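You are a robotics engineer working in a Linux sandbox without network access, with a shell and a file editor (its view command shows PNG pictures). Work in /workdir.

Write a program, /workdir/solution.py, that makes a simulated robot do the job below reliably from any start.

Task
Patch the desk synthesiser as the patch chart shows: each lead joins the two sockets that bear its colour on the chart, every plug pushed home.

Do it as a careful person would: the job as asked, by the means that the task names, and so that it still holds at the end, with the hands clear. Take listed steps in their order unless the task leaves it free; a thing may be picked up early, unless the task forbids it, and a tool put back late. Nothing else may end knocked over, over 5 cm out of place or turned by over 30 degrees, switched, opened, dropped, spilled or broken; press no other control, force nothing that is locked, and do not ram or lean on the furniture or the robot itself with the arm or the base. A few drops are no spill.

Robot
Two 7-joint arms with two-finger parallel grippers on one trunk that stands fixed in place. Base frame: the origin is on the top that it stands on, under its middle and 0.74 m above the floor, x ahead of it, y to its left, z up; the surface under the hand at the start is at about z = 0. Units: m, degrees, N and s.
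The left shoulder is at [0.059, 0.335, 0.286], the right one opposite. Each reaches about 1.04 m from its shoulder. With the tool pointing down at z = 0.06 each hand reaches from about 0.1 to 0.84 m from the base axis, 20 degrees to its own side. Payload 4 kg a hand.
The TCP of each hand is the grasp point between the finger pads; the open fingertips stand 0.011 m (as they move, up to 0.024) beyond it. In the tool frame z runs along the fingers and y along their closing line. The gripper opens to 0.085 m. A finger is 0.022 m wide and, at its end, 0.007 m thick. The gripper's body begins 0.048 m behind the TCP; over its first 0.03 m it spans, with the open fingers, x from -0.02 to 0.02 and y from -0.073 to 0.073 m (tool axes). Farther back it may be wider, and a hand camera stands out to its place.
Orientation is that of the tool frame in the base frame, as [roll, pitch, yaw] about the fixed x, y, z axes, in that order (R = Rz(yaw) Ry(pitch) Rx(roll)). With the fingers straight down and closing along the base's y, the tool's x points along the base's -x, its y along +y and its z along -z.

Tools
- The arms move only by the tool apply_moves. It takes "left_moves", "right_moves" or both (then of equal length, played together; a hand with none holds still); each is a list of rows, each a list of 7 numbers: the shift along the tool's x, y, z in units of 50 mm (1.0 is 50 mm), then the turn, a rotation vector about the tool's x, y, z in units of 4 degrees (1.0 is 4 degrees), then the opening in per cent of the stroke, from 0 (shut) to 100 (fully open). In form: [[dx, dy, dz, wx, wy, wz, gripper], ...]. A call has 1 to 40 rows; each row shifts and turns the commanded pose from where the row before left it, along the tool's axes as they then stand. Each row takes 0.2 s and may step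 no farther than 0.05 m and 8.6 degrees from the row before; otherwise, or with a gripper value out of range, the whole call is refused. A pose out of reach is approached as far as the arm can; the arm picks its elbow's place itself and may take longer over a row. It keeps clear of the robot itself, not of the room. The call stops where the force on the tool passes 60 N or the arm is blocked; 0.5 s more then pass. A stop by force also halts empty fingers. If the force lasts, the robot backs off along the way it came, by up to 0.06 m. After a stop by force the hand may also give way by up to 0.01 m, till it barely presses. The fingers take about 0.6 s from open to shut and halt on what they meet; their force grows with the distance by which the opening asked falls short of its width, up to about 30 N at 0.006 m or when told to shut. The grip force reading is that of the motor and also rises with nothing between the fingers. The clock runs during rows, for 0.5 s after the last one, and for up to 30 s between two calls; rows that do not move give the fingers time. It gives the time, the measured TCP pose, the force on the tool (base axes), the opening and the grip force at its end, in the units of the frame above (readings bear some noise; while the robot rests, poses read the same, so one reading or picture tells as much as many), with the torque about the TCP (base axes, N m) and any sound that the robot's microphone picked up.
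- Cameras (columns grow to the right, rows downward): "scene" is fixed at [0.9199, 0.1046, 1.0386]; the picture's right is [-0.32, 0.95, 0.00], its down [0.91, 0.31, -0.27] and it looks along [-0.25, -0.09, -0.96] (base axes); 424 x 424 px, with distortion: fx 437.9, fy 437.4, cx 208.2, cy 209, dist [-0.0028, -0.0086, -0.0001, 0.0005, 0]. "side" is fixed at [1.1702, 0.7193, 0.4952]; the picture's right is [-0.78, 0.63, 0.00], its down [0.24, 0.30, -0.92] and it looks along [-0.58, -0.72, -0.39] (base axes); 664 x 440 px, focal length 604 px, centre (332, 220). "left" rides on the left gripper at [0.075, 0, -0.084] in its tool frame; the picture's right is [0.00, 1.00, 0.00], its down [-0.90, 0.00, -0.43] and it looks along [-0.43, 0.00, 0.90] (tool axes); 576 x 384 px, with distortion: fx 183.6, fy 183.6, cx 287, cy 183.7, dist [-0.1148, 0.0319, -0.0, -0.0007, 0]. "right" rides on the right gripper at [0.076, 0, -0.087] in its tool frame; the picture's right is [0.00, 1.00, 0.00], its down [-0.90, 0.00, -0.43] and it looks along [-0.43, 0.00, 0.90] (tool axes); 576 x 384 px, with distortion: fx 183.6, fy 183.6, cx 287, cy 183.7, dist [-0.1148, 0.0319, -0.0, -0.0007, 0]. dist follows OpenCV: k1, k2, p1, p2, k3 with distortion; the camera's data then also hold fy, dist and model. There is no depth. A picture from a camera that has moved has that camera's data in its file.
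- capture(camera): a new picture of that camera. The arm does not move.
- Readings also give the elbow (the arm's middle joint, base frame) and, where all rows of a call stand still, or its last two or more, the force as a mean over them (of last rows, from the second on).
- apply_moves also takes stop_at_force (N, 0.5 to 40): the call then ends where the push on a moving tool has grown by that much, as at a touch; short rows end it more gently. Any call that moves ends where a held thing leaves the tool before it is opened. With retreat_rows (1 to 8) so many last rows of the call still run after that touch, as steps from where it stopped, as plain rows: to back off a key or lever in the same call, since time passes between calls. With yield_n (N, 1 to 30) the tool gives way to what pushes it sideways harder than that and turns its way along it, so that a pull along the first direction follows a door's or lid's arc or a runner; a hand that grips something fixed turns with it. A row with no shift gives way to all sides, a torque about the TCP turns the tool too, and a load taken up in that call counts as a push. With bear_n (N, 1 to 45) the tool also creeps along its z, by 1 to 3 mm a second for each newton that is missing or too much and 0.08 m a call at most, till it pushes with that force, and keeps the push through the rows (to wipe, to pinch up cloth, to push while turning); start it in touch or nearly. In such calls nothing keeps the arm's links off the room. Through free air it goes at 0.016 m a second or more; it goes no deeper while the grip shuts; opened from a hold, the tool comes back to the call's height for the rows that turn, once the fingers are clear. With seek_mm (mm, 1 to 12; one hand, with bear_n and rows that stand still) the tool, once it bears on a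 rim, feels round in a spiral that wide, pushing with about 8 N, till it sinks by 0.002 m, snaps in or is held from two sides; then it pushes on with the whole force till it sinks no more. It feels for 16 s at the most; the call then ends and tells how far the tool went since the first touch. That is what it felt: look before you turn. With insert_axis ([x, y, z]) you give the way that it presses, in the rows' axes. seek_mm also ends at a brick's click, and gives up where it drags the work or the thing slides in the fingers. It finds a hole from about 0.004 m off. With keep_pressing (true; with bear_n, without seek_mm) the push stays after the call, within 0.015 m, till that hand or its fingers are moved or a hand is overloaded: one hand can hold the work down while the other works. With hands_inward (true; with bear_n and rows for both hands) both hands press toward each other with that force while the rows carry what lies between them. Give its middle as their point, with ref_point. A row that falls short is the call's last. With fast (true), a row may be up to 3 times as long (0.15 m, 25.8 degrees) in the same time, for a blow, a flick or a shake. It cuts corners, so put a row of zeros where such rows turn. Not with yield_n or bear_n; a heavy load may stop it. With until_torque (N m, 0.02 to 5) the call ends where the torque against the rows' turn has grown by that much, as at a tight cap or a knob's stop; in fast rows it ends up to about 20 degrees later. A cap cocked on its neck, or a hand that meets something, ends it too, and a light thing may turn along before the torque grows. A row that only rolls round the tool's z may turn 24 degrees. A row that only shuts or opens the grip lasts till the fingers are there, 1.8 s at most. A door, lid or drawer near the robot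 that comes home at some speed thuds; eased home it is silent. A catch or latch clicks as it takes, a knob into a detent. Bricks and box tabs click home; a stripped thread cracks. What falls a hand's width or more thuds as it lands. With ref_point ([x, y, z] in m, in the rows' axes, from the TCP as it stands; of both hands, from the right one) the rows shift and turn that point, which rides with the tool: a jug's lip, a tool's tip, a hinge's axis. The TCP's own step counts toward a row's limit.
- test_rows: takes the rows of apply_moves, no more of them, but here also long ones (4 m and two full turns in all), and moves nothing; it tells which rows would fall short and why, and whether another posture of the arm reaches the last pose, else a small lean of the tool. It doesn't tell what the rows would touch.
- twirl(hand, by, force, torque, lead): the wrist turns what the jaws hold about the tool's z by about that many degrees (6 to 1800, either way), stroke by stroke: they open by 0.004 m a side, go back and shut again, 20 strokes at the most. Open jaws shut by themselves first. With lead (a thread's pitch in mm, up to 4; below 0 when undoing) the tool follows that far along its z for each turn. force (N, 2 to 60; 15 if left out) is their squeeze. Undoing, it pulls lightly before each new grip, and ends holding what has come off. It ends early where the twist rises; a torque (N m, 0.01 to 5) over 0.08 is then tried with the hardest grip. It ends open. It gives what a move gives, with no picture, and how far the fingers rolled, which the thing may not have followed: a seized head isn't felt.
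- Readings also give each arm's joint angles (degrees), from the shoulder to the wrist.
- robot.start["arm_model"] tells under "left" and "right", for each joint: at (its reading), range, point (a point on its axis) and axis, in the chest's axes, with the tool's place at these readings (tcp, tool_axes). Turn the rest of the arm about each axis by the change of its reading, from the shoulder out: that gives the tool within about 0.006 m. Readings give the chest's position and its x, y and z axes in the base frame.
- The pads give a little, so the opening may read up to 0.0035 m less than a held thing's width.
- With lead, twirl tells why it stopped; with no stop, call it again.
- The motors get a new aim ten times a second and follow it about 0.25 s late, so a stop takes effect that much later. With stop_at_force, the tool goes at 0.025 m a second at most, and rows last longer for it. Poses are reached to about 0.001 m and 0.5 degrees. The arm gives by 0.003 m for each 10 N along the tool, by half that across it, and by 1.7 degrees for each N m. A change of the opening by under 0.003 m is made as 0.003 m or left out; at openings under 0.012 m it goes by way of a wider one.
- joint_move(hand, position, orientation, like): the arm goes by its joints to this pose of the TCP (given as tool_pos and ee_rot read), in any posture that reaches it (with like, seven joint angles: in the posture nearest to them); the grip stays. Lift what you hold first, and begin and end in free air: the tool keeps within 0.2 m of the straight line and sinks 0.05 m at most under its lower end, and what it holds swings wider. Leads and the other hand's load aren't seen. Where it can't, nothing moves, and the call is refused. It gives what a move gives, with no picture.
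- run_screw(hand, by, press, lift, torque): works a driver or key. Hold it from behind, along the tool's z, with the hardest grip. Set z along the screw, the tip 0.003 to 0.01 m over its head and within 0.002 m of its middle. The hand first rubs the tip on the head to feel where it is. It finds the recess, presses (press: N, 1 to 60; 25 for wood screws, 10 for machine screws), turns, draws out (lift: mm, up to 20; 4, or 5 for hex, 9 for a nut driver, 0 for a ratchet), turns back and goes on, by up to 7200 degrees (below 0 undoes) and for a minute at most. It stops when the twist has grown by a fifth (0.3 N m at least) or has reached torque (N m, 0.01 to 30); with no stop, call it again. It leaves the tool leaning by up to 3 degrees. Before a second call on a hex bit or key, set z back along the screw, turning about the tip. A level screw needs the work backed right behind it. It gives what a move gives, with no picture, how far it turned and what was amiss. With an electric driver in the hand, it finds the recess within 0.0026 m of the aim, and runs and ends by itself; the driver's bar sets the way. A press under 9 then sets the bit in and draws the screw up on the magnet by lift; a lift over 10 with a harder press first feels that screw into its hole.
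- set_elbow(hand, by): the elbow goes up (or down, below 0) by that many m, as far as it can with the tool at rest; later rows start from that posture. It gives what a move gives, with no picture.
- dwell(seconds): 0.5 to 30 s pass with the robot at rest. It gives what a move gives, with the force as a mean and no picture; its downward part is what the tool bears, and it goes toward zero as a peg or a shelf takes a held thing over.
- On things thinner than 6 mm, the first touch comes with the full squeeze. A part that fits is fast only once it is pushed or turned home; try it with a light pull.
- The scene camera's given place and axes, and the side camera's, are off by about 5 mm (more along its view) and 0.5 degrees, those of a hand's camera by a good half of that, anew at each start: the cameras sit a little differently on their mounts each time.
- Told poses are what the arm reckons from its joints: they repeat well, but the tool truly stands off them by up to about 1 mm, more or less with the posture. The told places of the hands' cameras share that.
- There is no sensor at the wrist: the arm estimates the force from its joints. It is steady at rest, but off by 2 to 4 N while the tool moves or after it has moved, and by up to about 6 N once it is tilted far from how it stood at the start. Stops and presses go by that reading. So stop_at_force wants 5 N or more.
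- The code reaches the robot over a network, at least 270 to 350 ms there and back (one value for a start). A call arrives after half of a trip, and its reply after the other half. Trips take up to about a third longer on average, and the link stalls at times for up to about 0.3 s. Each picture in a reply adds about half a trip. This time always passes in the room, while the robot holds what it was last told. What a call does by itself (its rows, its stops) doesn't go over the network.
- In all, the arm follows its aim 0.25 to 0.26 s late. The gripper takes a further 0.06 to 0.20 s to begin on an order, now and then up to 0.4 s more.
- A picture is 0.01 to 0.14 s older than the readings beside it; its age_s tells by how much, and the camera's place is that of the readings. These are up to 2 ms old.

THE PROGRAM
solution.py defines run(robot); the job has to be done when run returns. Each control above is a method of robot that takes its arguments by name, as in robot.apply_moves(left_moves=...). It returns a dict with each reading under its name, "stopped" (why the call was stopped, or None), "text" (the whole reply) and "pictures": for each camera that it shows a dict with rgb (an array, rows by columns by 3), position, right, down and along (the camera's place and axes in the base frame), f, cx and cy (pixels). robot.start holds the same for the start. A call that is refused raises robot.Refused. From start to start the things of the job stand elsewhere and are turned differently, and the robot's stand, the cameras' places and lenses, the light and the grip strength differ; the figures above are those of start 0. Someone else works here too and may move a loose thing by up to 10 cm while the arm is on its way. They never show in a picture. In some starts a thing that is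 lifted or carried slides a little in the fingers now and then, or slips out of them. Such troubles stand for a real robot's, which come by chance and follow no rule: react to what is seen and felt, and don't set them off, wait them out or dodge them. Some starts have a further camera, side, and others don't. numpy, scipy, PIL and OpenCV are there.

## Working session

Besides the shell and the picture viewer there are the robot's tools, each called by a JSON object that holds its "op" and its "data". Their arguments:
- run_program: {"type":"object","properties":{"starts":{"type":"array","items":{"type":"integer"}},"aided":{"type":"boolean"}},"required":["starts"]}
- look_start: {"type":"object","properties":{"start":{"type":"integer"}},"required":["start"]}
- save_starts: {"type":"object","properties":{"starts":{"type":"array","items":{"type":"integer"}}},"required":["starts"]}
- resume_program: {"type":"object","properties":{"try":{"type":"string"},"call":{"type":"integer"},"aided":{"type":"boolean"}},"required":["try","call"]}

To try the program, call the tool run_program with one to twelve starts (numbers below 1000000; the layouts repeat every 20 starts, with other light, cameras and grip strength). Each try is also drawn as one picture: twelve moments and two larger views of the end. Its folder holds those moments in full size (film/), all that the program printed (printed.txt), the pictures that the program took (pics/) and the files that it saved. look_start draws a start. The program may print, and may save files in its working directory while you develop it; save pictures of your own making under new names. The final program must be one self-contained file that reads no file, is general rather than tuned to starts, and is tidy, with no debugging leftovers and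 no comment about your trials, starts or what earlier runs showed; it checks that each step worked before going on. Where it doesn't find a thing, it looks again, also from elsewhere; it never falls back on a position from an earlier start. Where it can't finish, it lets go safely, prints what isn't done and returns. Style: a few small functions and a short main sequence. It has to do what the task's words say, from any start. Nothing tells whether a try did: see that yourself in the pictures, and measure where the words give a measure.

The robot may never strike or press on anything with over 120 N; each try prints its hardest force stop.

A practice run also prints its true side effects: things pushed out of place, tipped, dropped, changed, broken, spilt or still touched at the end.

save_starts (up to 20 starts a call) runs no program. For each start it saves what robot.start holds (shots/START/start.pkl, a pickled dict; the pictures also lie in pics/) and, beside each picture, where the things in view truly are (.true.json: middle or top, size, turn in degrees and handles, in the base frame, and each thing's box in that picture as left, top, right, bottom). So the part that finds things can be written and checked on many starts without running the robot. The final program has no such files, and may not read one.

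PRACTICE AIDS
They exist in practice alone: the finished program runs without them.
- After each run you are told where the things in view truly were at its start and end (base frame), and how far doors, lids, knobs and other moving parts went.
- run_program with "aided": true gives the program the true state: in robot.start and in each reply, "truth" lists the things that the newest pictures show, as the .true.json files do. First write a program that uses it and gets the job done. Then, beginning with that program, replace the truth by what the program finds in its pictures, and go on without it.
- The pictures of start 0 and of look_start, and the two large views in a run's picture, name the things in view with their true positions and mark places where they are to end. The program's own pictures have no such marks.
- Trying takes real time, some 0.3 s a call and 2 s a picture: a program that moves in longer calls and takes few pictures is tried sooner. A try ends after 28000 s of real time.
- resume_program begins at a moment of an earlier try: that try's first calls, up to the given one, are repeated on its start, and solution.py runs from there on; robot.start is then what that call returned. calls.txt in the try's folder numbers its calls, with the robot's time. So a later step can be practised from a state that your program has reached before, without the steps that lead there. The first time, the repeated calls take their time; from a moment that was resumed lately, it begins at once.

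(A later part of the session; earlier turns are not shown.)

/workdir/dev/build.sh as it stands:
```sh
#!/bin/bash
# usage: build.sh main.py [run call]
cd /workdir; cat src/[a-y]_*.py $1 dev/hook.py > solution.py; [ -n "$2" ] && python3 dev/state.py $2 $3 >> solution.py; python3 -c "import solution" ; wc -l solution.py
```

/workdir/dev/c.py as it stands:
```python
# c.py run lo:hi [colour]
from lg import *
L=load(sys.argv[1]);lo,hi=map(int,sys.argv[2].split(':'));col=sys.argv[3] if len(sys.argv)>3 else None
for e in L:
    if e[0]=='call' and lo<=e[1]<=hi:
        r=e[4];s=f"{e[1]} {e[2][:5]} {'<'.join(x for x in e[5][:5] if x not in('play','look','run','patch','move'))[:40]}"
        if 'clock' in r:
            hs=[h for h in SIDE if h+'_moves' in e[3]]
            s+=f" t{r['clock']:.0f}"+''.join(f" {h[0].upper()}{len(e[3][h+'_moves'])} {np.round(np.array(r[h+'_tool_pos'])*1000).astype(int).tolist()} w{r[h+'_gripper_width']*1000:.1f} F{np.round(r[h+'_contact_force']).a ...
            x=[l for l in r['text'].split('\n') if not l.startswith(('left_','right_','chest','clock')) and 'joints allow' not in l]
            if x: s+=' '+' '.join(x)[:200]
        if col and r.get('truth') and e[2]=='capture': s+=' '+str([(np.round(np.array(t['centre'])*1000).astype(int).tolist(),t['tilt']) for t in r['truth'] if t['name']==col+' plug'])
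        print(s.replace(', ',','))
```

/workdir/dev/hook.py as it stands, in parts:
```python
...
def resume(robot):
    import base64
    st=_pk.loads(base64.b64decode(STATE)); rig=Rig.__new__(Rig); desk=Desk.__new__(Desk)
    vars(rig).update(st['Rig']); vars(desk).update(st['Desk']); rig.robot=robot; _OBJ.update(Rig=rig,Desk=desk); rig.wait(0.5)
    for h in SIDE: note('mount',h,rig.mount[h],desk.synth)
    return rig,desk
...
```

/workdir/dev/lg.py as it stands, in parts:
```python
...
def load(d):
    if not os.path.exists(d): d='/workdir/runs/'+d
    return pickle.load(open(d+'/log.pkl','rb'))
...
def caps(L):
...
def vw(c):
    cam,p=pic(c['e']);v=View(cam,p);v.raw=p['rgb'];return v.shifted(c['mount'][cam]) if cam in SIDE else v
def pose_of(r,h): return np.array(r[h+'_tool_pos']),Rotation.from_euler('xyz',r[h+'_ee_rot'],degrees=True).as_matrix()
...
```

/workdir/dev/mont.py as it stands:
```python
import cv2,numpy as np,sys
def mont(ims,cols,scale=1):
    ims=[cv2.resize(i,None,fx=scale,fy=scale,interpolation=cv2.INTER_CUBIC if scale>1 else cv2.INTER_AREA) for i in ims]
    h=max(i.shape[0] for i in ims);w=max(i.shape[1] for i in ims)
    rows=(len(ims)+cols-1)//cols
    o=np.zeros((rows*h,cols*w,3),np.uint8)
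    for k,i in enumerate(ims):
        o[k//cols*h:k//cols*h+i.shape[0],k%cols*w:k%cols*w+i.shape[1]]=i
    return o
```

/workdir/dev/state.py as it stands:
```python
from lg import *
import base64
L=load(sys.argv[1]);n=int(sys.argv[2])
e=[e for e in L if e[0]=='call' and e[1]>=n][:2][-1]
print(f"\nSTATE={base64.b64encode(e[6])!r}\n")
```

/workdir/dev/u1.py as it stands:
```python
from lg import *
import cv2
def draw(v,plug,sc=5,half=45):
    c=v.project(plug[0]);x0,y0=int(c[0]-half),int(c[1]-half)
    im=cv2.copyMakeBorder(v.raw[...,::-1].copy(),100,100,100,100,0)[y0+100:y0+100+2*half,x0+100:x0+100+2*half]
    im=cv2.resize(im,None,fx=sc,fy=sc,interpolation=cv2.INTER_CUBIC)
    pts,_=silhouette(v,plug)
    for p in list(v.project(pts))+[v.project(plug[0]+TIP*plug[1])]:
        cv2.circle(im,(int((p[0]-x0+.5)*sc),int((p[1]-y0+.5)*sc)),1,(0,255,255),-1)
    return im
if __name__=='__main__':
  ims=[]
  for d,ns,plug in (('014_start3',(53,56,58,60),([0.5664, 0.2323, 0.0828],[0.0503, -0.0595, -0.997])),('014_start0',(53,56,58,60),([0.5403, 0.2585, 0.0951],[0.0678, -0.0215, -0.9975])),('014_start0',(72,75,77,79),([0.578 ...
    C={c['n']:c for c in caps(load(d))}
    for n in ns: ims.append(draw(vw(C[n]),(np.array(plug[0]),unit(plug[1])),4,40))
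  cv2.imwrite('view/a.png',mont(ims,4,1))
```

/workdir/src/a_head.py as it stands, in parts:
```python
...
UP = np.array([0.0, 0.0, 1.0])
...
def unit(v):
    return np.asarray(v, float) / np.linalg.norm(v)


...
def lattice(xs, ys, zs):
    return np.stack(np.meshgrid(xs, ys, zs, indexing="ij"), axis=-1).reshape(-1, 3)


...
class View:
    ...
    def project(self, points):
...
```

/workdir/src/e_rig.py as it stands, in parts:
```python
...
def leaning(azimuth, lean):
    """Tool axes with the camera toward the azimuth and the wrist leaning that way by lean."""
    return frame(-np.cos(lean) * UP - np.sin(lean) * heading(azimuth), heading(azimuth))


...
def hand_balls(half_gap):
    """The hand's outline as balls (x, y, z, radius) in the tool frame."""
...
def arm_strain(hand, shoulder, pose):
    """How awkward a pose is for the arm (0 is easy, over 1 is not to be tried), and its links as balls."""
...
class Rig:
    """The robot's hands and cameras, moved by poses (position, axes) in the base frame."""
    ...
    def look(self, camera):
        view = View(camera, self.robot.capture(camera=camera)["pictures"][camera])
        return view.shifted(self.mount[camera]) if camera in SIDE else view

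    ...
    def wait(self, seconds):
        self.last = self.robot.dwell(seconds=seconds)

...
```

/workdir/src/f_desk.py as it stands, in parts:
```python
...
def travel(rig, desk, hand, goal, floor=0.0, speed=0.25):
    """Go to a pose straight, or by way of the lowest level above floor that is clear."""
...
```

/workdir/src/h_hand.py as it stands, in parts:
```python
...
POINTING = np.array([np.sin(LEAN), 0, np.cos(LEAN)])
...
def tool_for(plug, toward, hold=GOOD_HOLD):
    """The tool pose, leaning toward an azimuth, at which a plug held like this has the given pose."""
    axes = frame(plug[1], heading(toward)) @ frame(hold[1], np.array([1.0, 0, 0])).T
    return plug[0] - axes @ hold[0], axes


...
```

View /workdir/view/a.png

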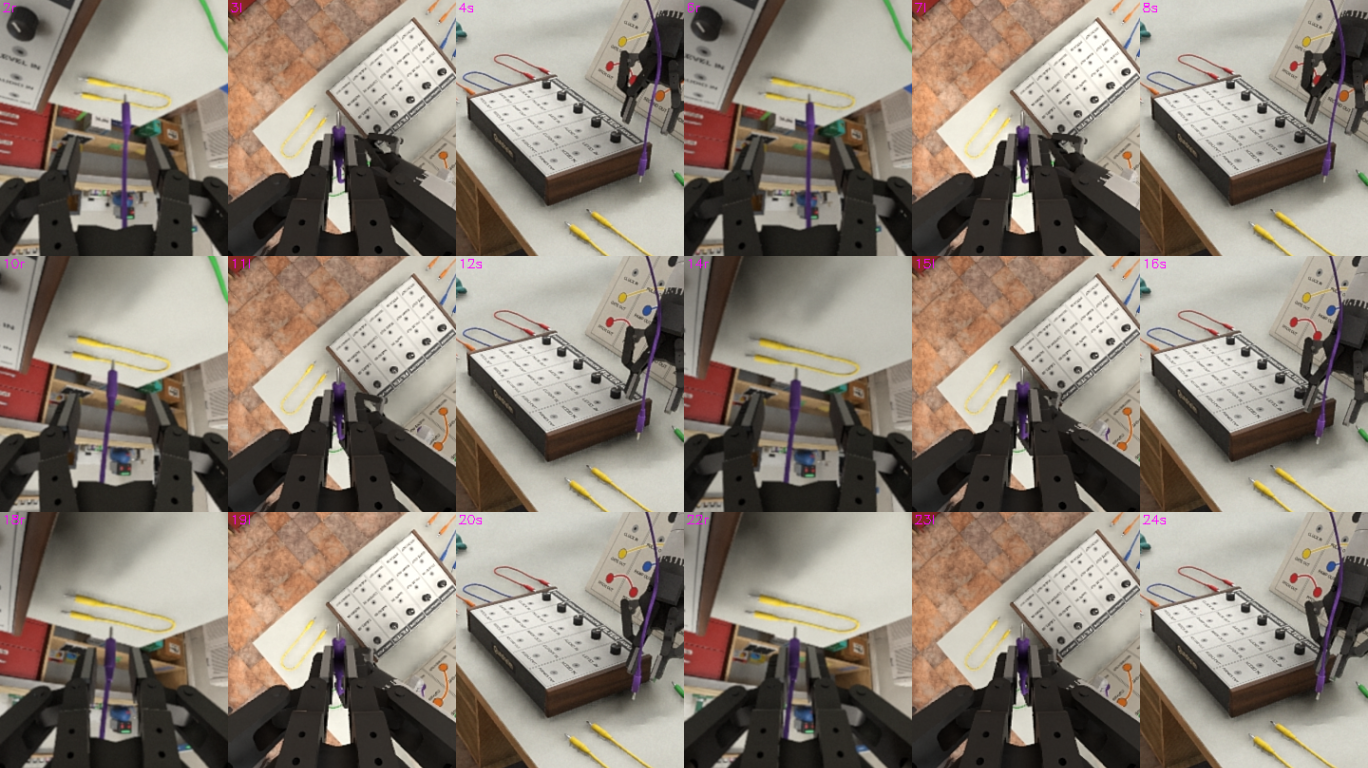

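```bash
cd /workdir; cat > dev/u5.py <<'E'
from u1 import *
L=load('016_start3');C={c['n']:c for c in caps(L)};ims=[]
for n in (8,12,16):
    v=vw(C[n]);p,a=pose_of(C[n]['last'],'right');c=v.project(p).astype(int);x0,y0=c[0]-70,max(c[1]-170,0)
    im=cv2.resize((255*(v.raw[y0:y0+230,x0:x0+140,::-1]/255.)**0.55).astype(np.uint8),None,fx=3.3,fy=3.3,interpolation=cv2.INTER_CUBIC)
    if n==16:
      for b in hand_balls(0.0255):
        w=p+a@b[:3];q=(v.project(w)-[x0,y0]+.5)*3.3;r=b[3]*v.focal[0]/((w-v.place)@v.axes[:,2])*3.3
        cv2.circle(im,(int(q[0]),int(q[1])),int(r),(0,255,255),1)
    ims.append(im)
cv2.imwrite('view/a.png',mont(ims,3,1));print(v.place)
E
python3 dev/u5.py; ls runs/004_start0/pics
```

```text
[1.0194 0.7116 0.5359]
000_left.json
000_left.png
000_right.json
000_right.png
000_scene.json
000_scene.png
000_side.json
000_side.png
005_left.json
005_left.png
006_scene.json
006_scene.png
008_left.json
008_left.png
010_left.json
010_left.png
013_left.json
013_left.png
```

View /workdir/view/a.png

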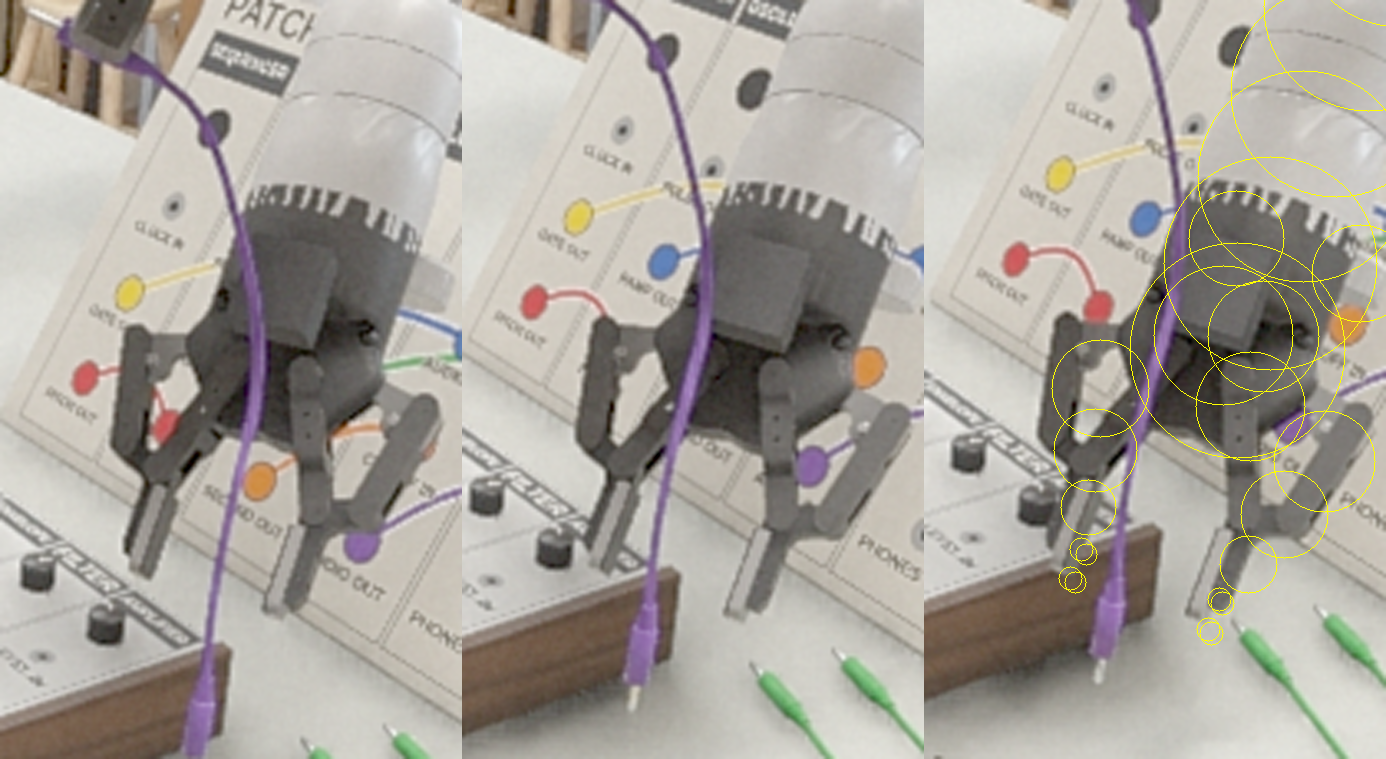

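```bash
cd /workdir; cat > dev/u6.py <<'E'
from u1 import *
ims=[]
def show(d,n,hand,sc,box,x0y0=None):
    C={c['n']:c for c in caps(load(d))};v=vw(C[n]);p,a=pose_of(C[n]['last'],hand)
    c=v.project(p+a@[-0.03,0,-0.06]).astype(int);h=int(330/sc/2*1.3);x0,y0=c[0]-h,c[1]-h
    im=cv2.copyMakeBorder((255*(v.raw[...,::-1]/255.)**0.5).astype(np.uint8),300,300,300,300,0)[y0+300:y0+300+2*h,x0+300:x0+300+2*h]
    im=cv2.resize(im,(430,430),interpolation=cv2.INTER_CUBIC);s=430/(2*h)
    P=lattice(*box);Q=(v.project(P@a.T+p)-[x0,y0]+.5)*s
    for i in range(8):
        for j in range(i):
            if (P[i]!=P[j]).sum()==1: cv2.line(im,tuple(Q[i].astype(int)),tuple(Q[j].astype(int)),(0,255,255),1)
    ims.append(im)
box=eval(sys.argv[1])
show('016_start3',8,'right',3,box);show('016_start3',15,'right',5,box)
for n in (87,): show('014_start0',n,'right',1.2,box)
show('014_start0',90,'left',1.2,box);show('014_start0',86,'left',1.5,box);show('014_start0',89,'right',1.5,box)
cv2.imwrite('view/a.png',mont(ims,3,1))
E
python3 dev/u6.py "([-0.068,-0.035],[-0.017,0.017],[-0.11,-0.075])"
```

```text
(no output)
```

View /workdir/view/a.png

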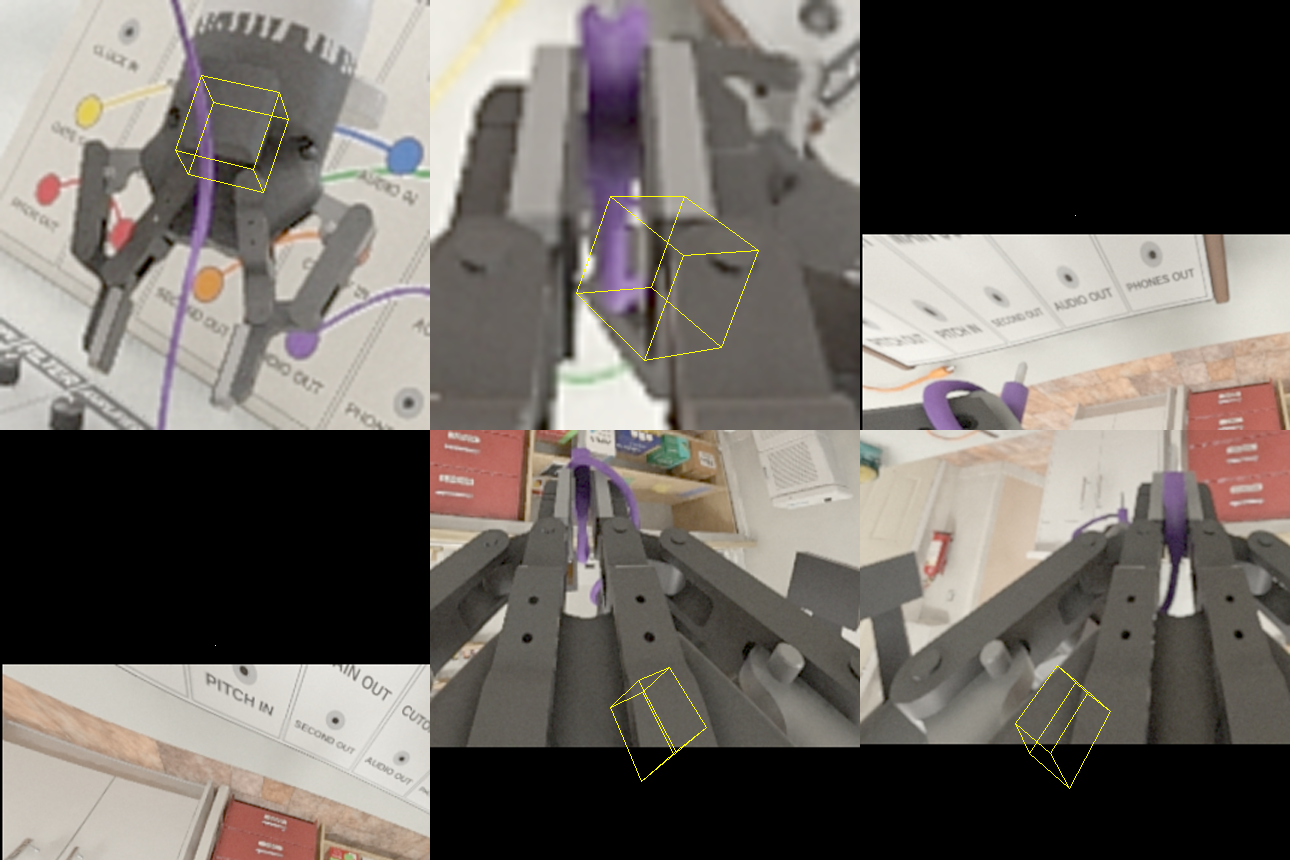

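```bash
cd /workdir; cat > dev/m5.py <<'E'
def run(robot):
    rig,desk=resume(robot)
    p=np.array([0.55,-0.06,0.2])
    rig.opening['right']=12
    travel(rig,desk,'right',(p,leaning(np.pi,0.7)))
    for q,az,lean in (([0.50,0.10,0.27],np.pi/2,1.2),([0.56,0.10,0.30],np.pi/2,1.1),([0.53,0.10,0.22],np.pi/2,1.0)):
        travel(rig,desk,'left',(np.array(q),leaning(az,lean)));rig.wait(.5);rig.look('left')
    rig.look('side');rig.look('scene')
E
dev/build.sh dev/m5.py 014_start0 37
```

```text
1093 solution.py
```

{"op": "resume_program", "data": {"try": "014_start0", "call": 37}}

```text
start 0: the program ran to its end; ended at 89 s after 5 calls; force stops 0; side effects: none; picture: runs/017_start0/film.png
truly, at the start (base frame, m): red patch lead middle [0.371, -0.239, 0.002]; red plug middle [0.427, -0.167, 0.005], turned 165.0 degrees; red plug middle [0.386, -0.149, 0.005], turned 158.0 degrees; yellow patch lead middle [0.6, 0.36, 0.002]; yellow plug middle [0.668, 0.299, 0.005], turned -137.0 degrees; yellow plug middle [0.632, 0.274, 0.005], turned -142.0 degrees; blue patch lead middle [0.531, -0.249, 0.002]; blue plug middle [0.543, -0.158, 0.005], turned 1.0 degrees; blue plug middle [0.499, -0.164, 0.005], turned -170.0 degrees; green patch lead middle [0.473, 0.385, 0.002]; green plug middle [0.462, 0.295, 0.005], turned 162.0 degrees; green plug middle [0.42, 0.311, 0.005], turned -126.0 degrees; orange patch lead middle [0.681, -0.242, 0.002]; orange plug middle [0.694, -0.151, 0.005], turned -171.0 degrees; orange plug middle [0.651, -0.156, 0.005], turned -173.0 degrees; purple patch lead middle [0.537, 0.352, 0.002]
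truly, at the end (base frame, m): red patch lead middle [0.371, -0.239, 0.002]; red plug middle [0.427, -0.167, 0.005], turned 165.0 degrees; red plug middle [0.386, -0.149, 0.005], turned 158.0 degrees; yellow patch lead middle [0.6, 0.36, 0.002]; yellow plug middle [0.668, 0.299, 0.005], turned -137.0 degrees; yellow plug middle [0.632, 0.274, 0.005], turned -142.0 degrees; blue patch lead middle [0.531, -0.249, 0.002]; blue plug middle [0.543, -0.158, 0.005], turned 1.0 degrees; blue plug middle [0.499, -0.164, 0.005], turned -170.0 degrees; green patch lead middle [0.473, 0.385, 0.002]; green plug middle [0.462, 0.295, 0.005], turned 162.0 degrees; green plug middle [0.42, 0.311, 0.005], turned -126.0 degrees; orange patch lead middle [0.681, -0.242, 0.002]; orange plug middle [0.694, -0.151, 0.005], turned -171.0 degrees; orange plug middle [0.651, -0.156, 0.005], turned -173.0 degrees; purple patch lead middle [0.537, 0.352, 0.002]
et where it was sent")
<run_path>.Trouble: a hand did not get where it was sent
```

```bash
cd /workdir; python3 dev/c.py 017_start0 0:9 x q| cut -c1-400; python3 - <<'E'
import cv2,sys
sys.path.insert(0,'dev')
from mont import *
ims=[cv2.imread(f'runs/004_start0/pics/{n}_left.png') for n in ('005','008','010','013')]
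cv2.imwrite('view/a.png',mont([(255*(i/255.)**.6).astype('uint8') for i in ims],2,1.1))
E
```

```text
1 dwell wait<resume<<module> t71
2 apply travel t77 R24 [551,-60,200] w9.6 F[2,0,2] q[15,32,-40,110,82,47,72]
3 apply travel t79 L4 [480,500,340] w85.2 F[2,1,-1] q[-39,22,-26,76,9,85,108]
4 apply travel t87 L40 [496,129,340] w85.2 F[0,3,1] q[-10,107,-175,100,85,113,175] left hand out of reach,approached as far as the arm can: row 39 (row 39: joint 3,7 at its end (1 is at the shoulder); short by 0.007 m and 4.0 degrees)
5 apply travel t88 L6 [496,128,342] w85.2 F[0,3,1] q[-10,107,-175,100,85,112,175] left hand out of reach,approached as far as the arm can: row 1 (row 1: joint 3,7 at its end (1 is at the shoulder); short by 0.004 m and 2.0 degrees)
```

View /workdir/view/a.png

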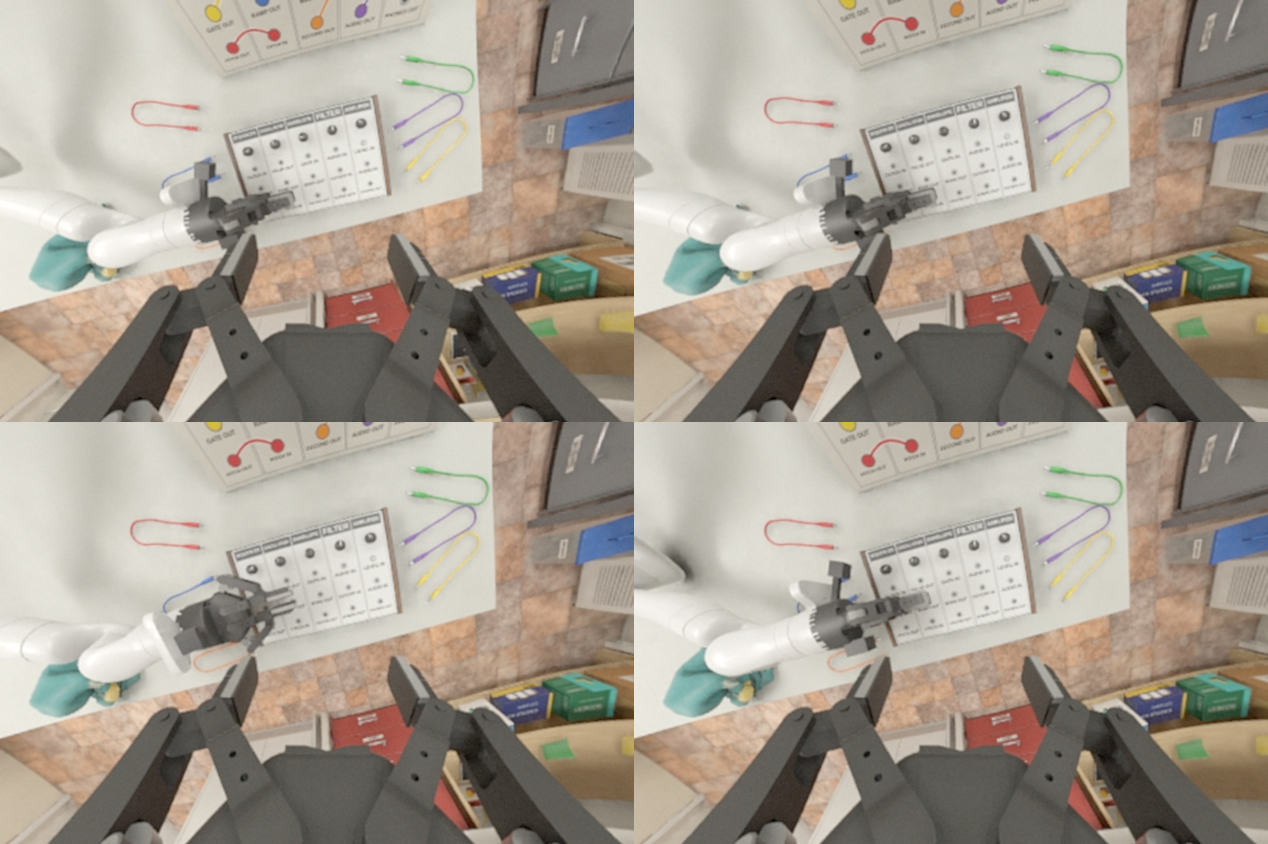

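```bash
cd /workdir; cat dev/kin.py | head -40; cat > dev/u7.py <<'E'
from lg import *
s=pickle.load(open('shots/0/start.pkl','rb'))
class R: start=s
rig=Rig(R)
HOLD=(np.array([-0.0033,0,0.0254]),POINTING)
def axis_gap(a,b):
    t=np.clip((a[0]-b[0])@-b[1][:,2],0.0,0.3);return np.linalg.norm(a[0]-b[0]+t*b[1][:,2])
holder,taker='left','right'
for z in (0.14,0.2):
 for x in (0.54,0.6,0.66):
  for y in (0.08,0,-0.08):
    spot=np.array([x,y,z]);o=[]
    for sw,lean in ((15,20),(30,20),(30,30),(45,30)):
        ax=leaning(np.radians(180-sw),np.radians(lean));way=ax@HOLD[1]
        P=(spot+0.07*unit(way*[1,1,0])+(0.252+0.058*way[2])*UP-ax@HOLD[0],ax)
        o.append(round(float(arm_strain(holder,rig.shoulder[holder],P)[0]),1))
    o2=[];g=[]
    for sw in (40,50,60,75):
        T=tool_for((spot,-UP),np.radians(180+sw));o2.append(round(float(arm_strain(taker,rig.shoulder[taker],T)[0]),1));g.append(round(axis_gap(P,T),3))
    print(spot,o,o2,np.array(g))
E
python3 dev/u7.py
```

```text
import numpy as np
from scipy.spatial.transform import Rotation as Rot
def rotv(a,t):
    K=np.array([[0,-a[2],a[1]],[a[2],0,-a[0]],[-a[1],a[0],0]]); return np.eye(3)+np.sin(t)*K+(1-np.cos(t))*K@K
class Kin:
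    def __init__(s,start,h):
        m=start['arm_model'][h]; c=np.array(start['chest position'])
        s.q0=np.radians(m['at']); s.lim=np.radians(m['range']); s.P=np.array(m['point'])+c
        s.A=np.array(m['axis']); s.A/=np.linalg.norm(s.A,axis=1)[:,None]; s.tcp=np.array(m['tcp'])+c; s.R=Rot.from_matrix(np.array(m['tool_axes']).T).as_matrix()
    def fk(s,q):
        R=np.eye(3);t=np.zeros(3);P=[];A=[]
        for i in range(7):
            P.append(R@s.P[i]+t);A.append(R@s.A[i])
            Q=rotv(s.A[i],q[i]-s.q0[i]); t=t+R@(s.P[i]-Q@s.P[i]); R=R@Q
        return R@s.tcp+t,R@s.R,np.array(P),np.array(A)
    def ik(s,p,R,q,q3=None):
        q=np.array(q,float)
        if q3 is not None:q[2]=q3
        for it in range(80):
            p0,R0,P,A=s.fk(q)
            e=np.r_[p-p0,0.3*Rot.from_matrix(R@R0.T).as_rotvec()]
            if np.linalg.norm(e)<2e-4:return q,True
            J=np.vstack([np.cross(A,p0-P).T,0.3*A.T])
            if q3 is not None:J[:,2]=0
            d=J.T@np.linalg.solve(J@J.T+1e-3*np.eye(6),e); q+=d*min(1,0.4/np.abs(d).max())
        return q,False
[0.54 0.08 0.14] [0.1, 0.4, 0.5, 1.2] [0.0, 0.0, 0.3, 1.6] [0.155 0.164 0.173 0.183]
[0.54 0.   0.14] [0.0, 0.2, 0.2, 0.7] [0.0, 0.0, 0.5, 1.1] [0.155 0.164 0.173 0.183]
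[ 0.54 -0.08  0.14] [0.0, 0.2, 0.0, 0.5] [0.0, 0.0, 0.8, 0.9] [0.155 0.164 0.173 0.183]
[0.6  0.08 0.14] [0.1, 0.6, 0.5, 1.4] [0.0, 0.1, 0.9, 1.9] [0.155 0.164 0.173 0.183]
[0.6  0.   0.14] [0.1, 0.4, 0.2, 1.0] [0.0, 0.2, 1.3, 1.4] [0.155 0.164 0.173 0.183]
[ 0.6  -0.08  0.14] [0.0, 0.3, 0.1, 0.7] [0.0, 0.5, 1.3, 1.1] [0.155 0.164 0.173 0.183]
[0.66 0.08 0.14] [0.2, 0.9, 0.6, 1.8] [0.0, 0.5, 1.7, 2.1] [0.155 0.164 0.173 0.183]
[0.66 0.   0.14] [0.2, 0.7, 0.4, 1.4] [0.1, 0.7, 2.0, 1.6] [0.155 0.164 0.173 0.183]
[ 0.66 -0.08  0.14] [0.1, 0.5, 0.3, 1.1] [0.2, 1.2, 1.7, 1.3] [0.155 0.164 0.173 0.183]
[0.54 0.08 0.2 ] [0.2, 0.6, 0.7, 1.4] [0.0, 0.1, 0.6, 2.2] [0.155 0.164 0.173 0.183]
[0.54 0.   0.2 ] [0.0, 0.3, 0.3, 0.9] [0.0, 0.2, 1.0, 1.7] [0.155 0.164 0.173 0.183]
[ 0.54 -0.08  0.2 ] [0.0, 0.2, 0.1, 0.6] [0.0, 0.5, 1.6, 1.3] [0.155 0.164 0.173 0.183]
[0.6  0.08 0.2 ] [0.2, 0.8, 0.6, 1.7] [0.0, 0.4, 1.3, 2.3] [0.155 0.164 0.173 0.183]
[0.6 0.  0.2] [0.1, 0.6, 0.3, 1.2] [0.1, 0.6, 1.6, 1.8] [0.155 0.164 0.173 0.183]
[ 0.6  -0.08  0.2 ] [0.1, 0.4, 0.2, 0.9] [0.2, 1.1, 2.0, 1.4] [0.155 0.164 0.173 0.183]
[0.66 0.08 0.2 ] [0.3, 1.0, 0.8, 2.0] [0.2, 0.8, 1.9, 2.4] [0.155 0.164 0.173 0.183]
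[0.66 0.   0.2 ] [0.2, 0.8, 0.6, 1.6] [0.3, 1.1, 2.8, 1.9] [0.155 0.164 0.173 0.183]
[ 0.66 -0.08  0.2 ] [0.8, 1.0, 0.4, 1.3] [0.5, 1.5, 2.2, 1.6] [0.155 0.164 0.173 0.183]
```

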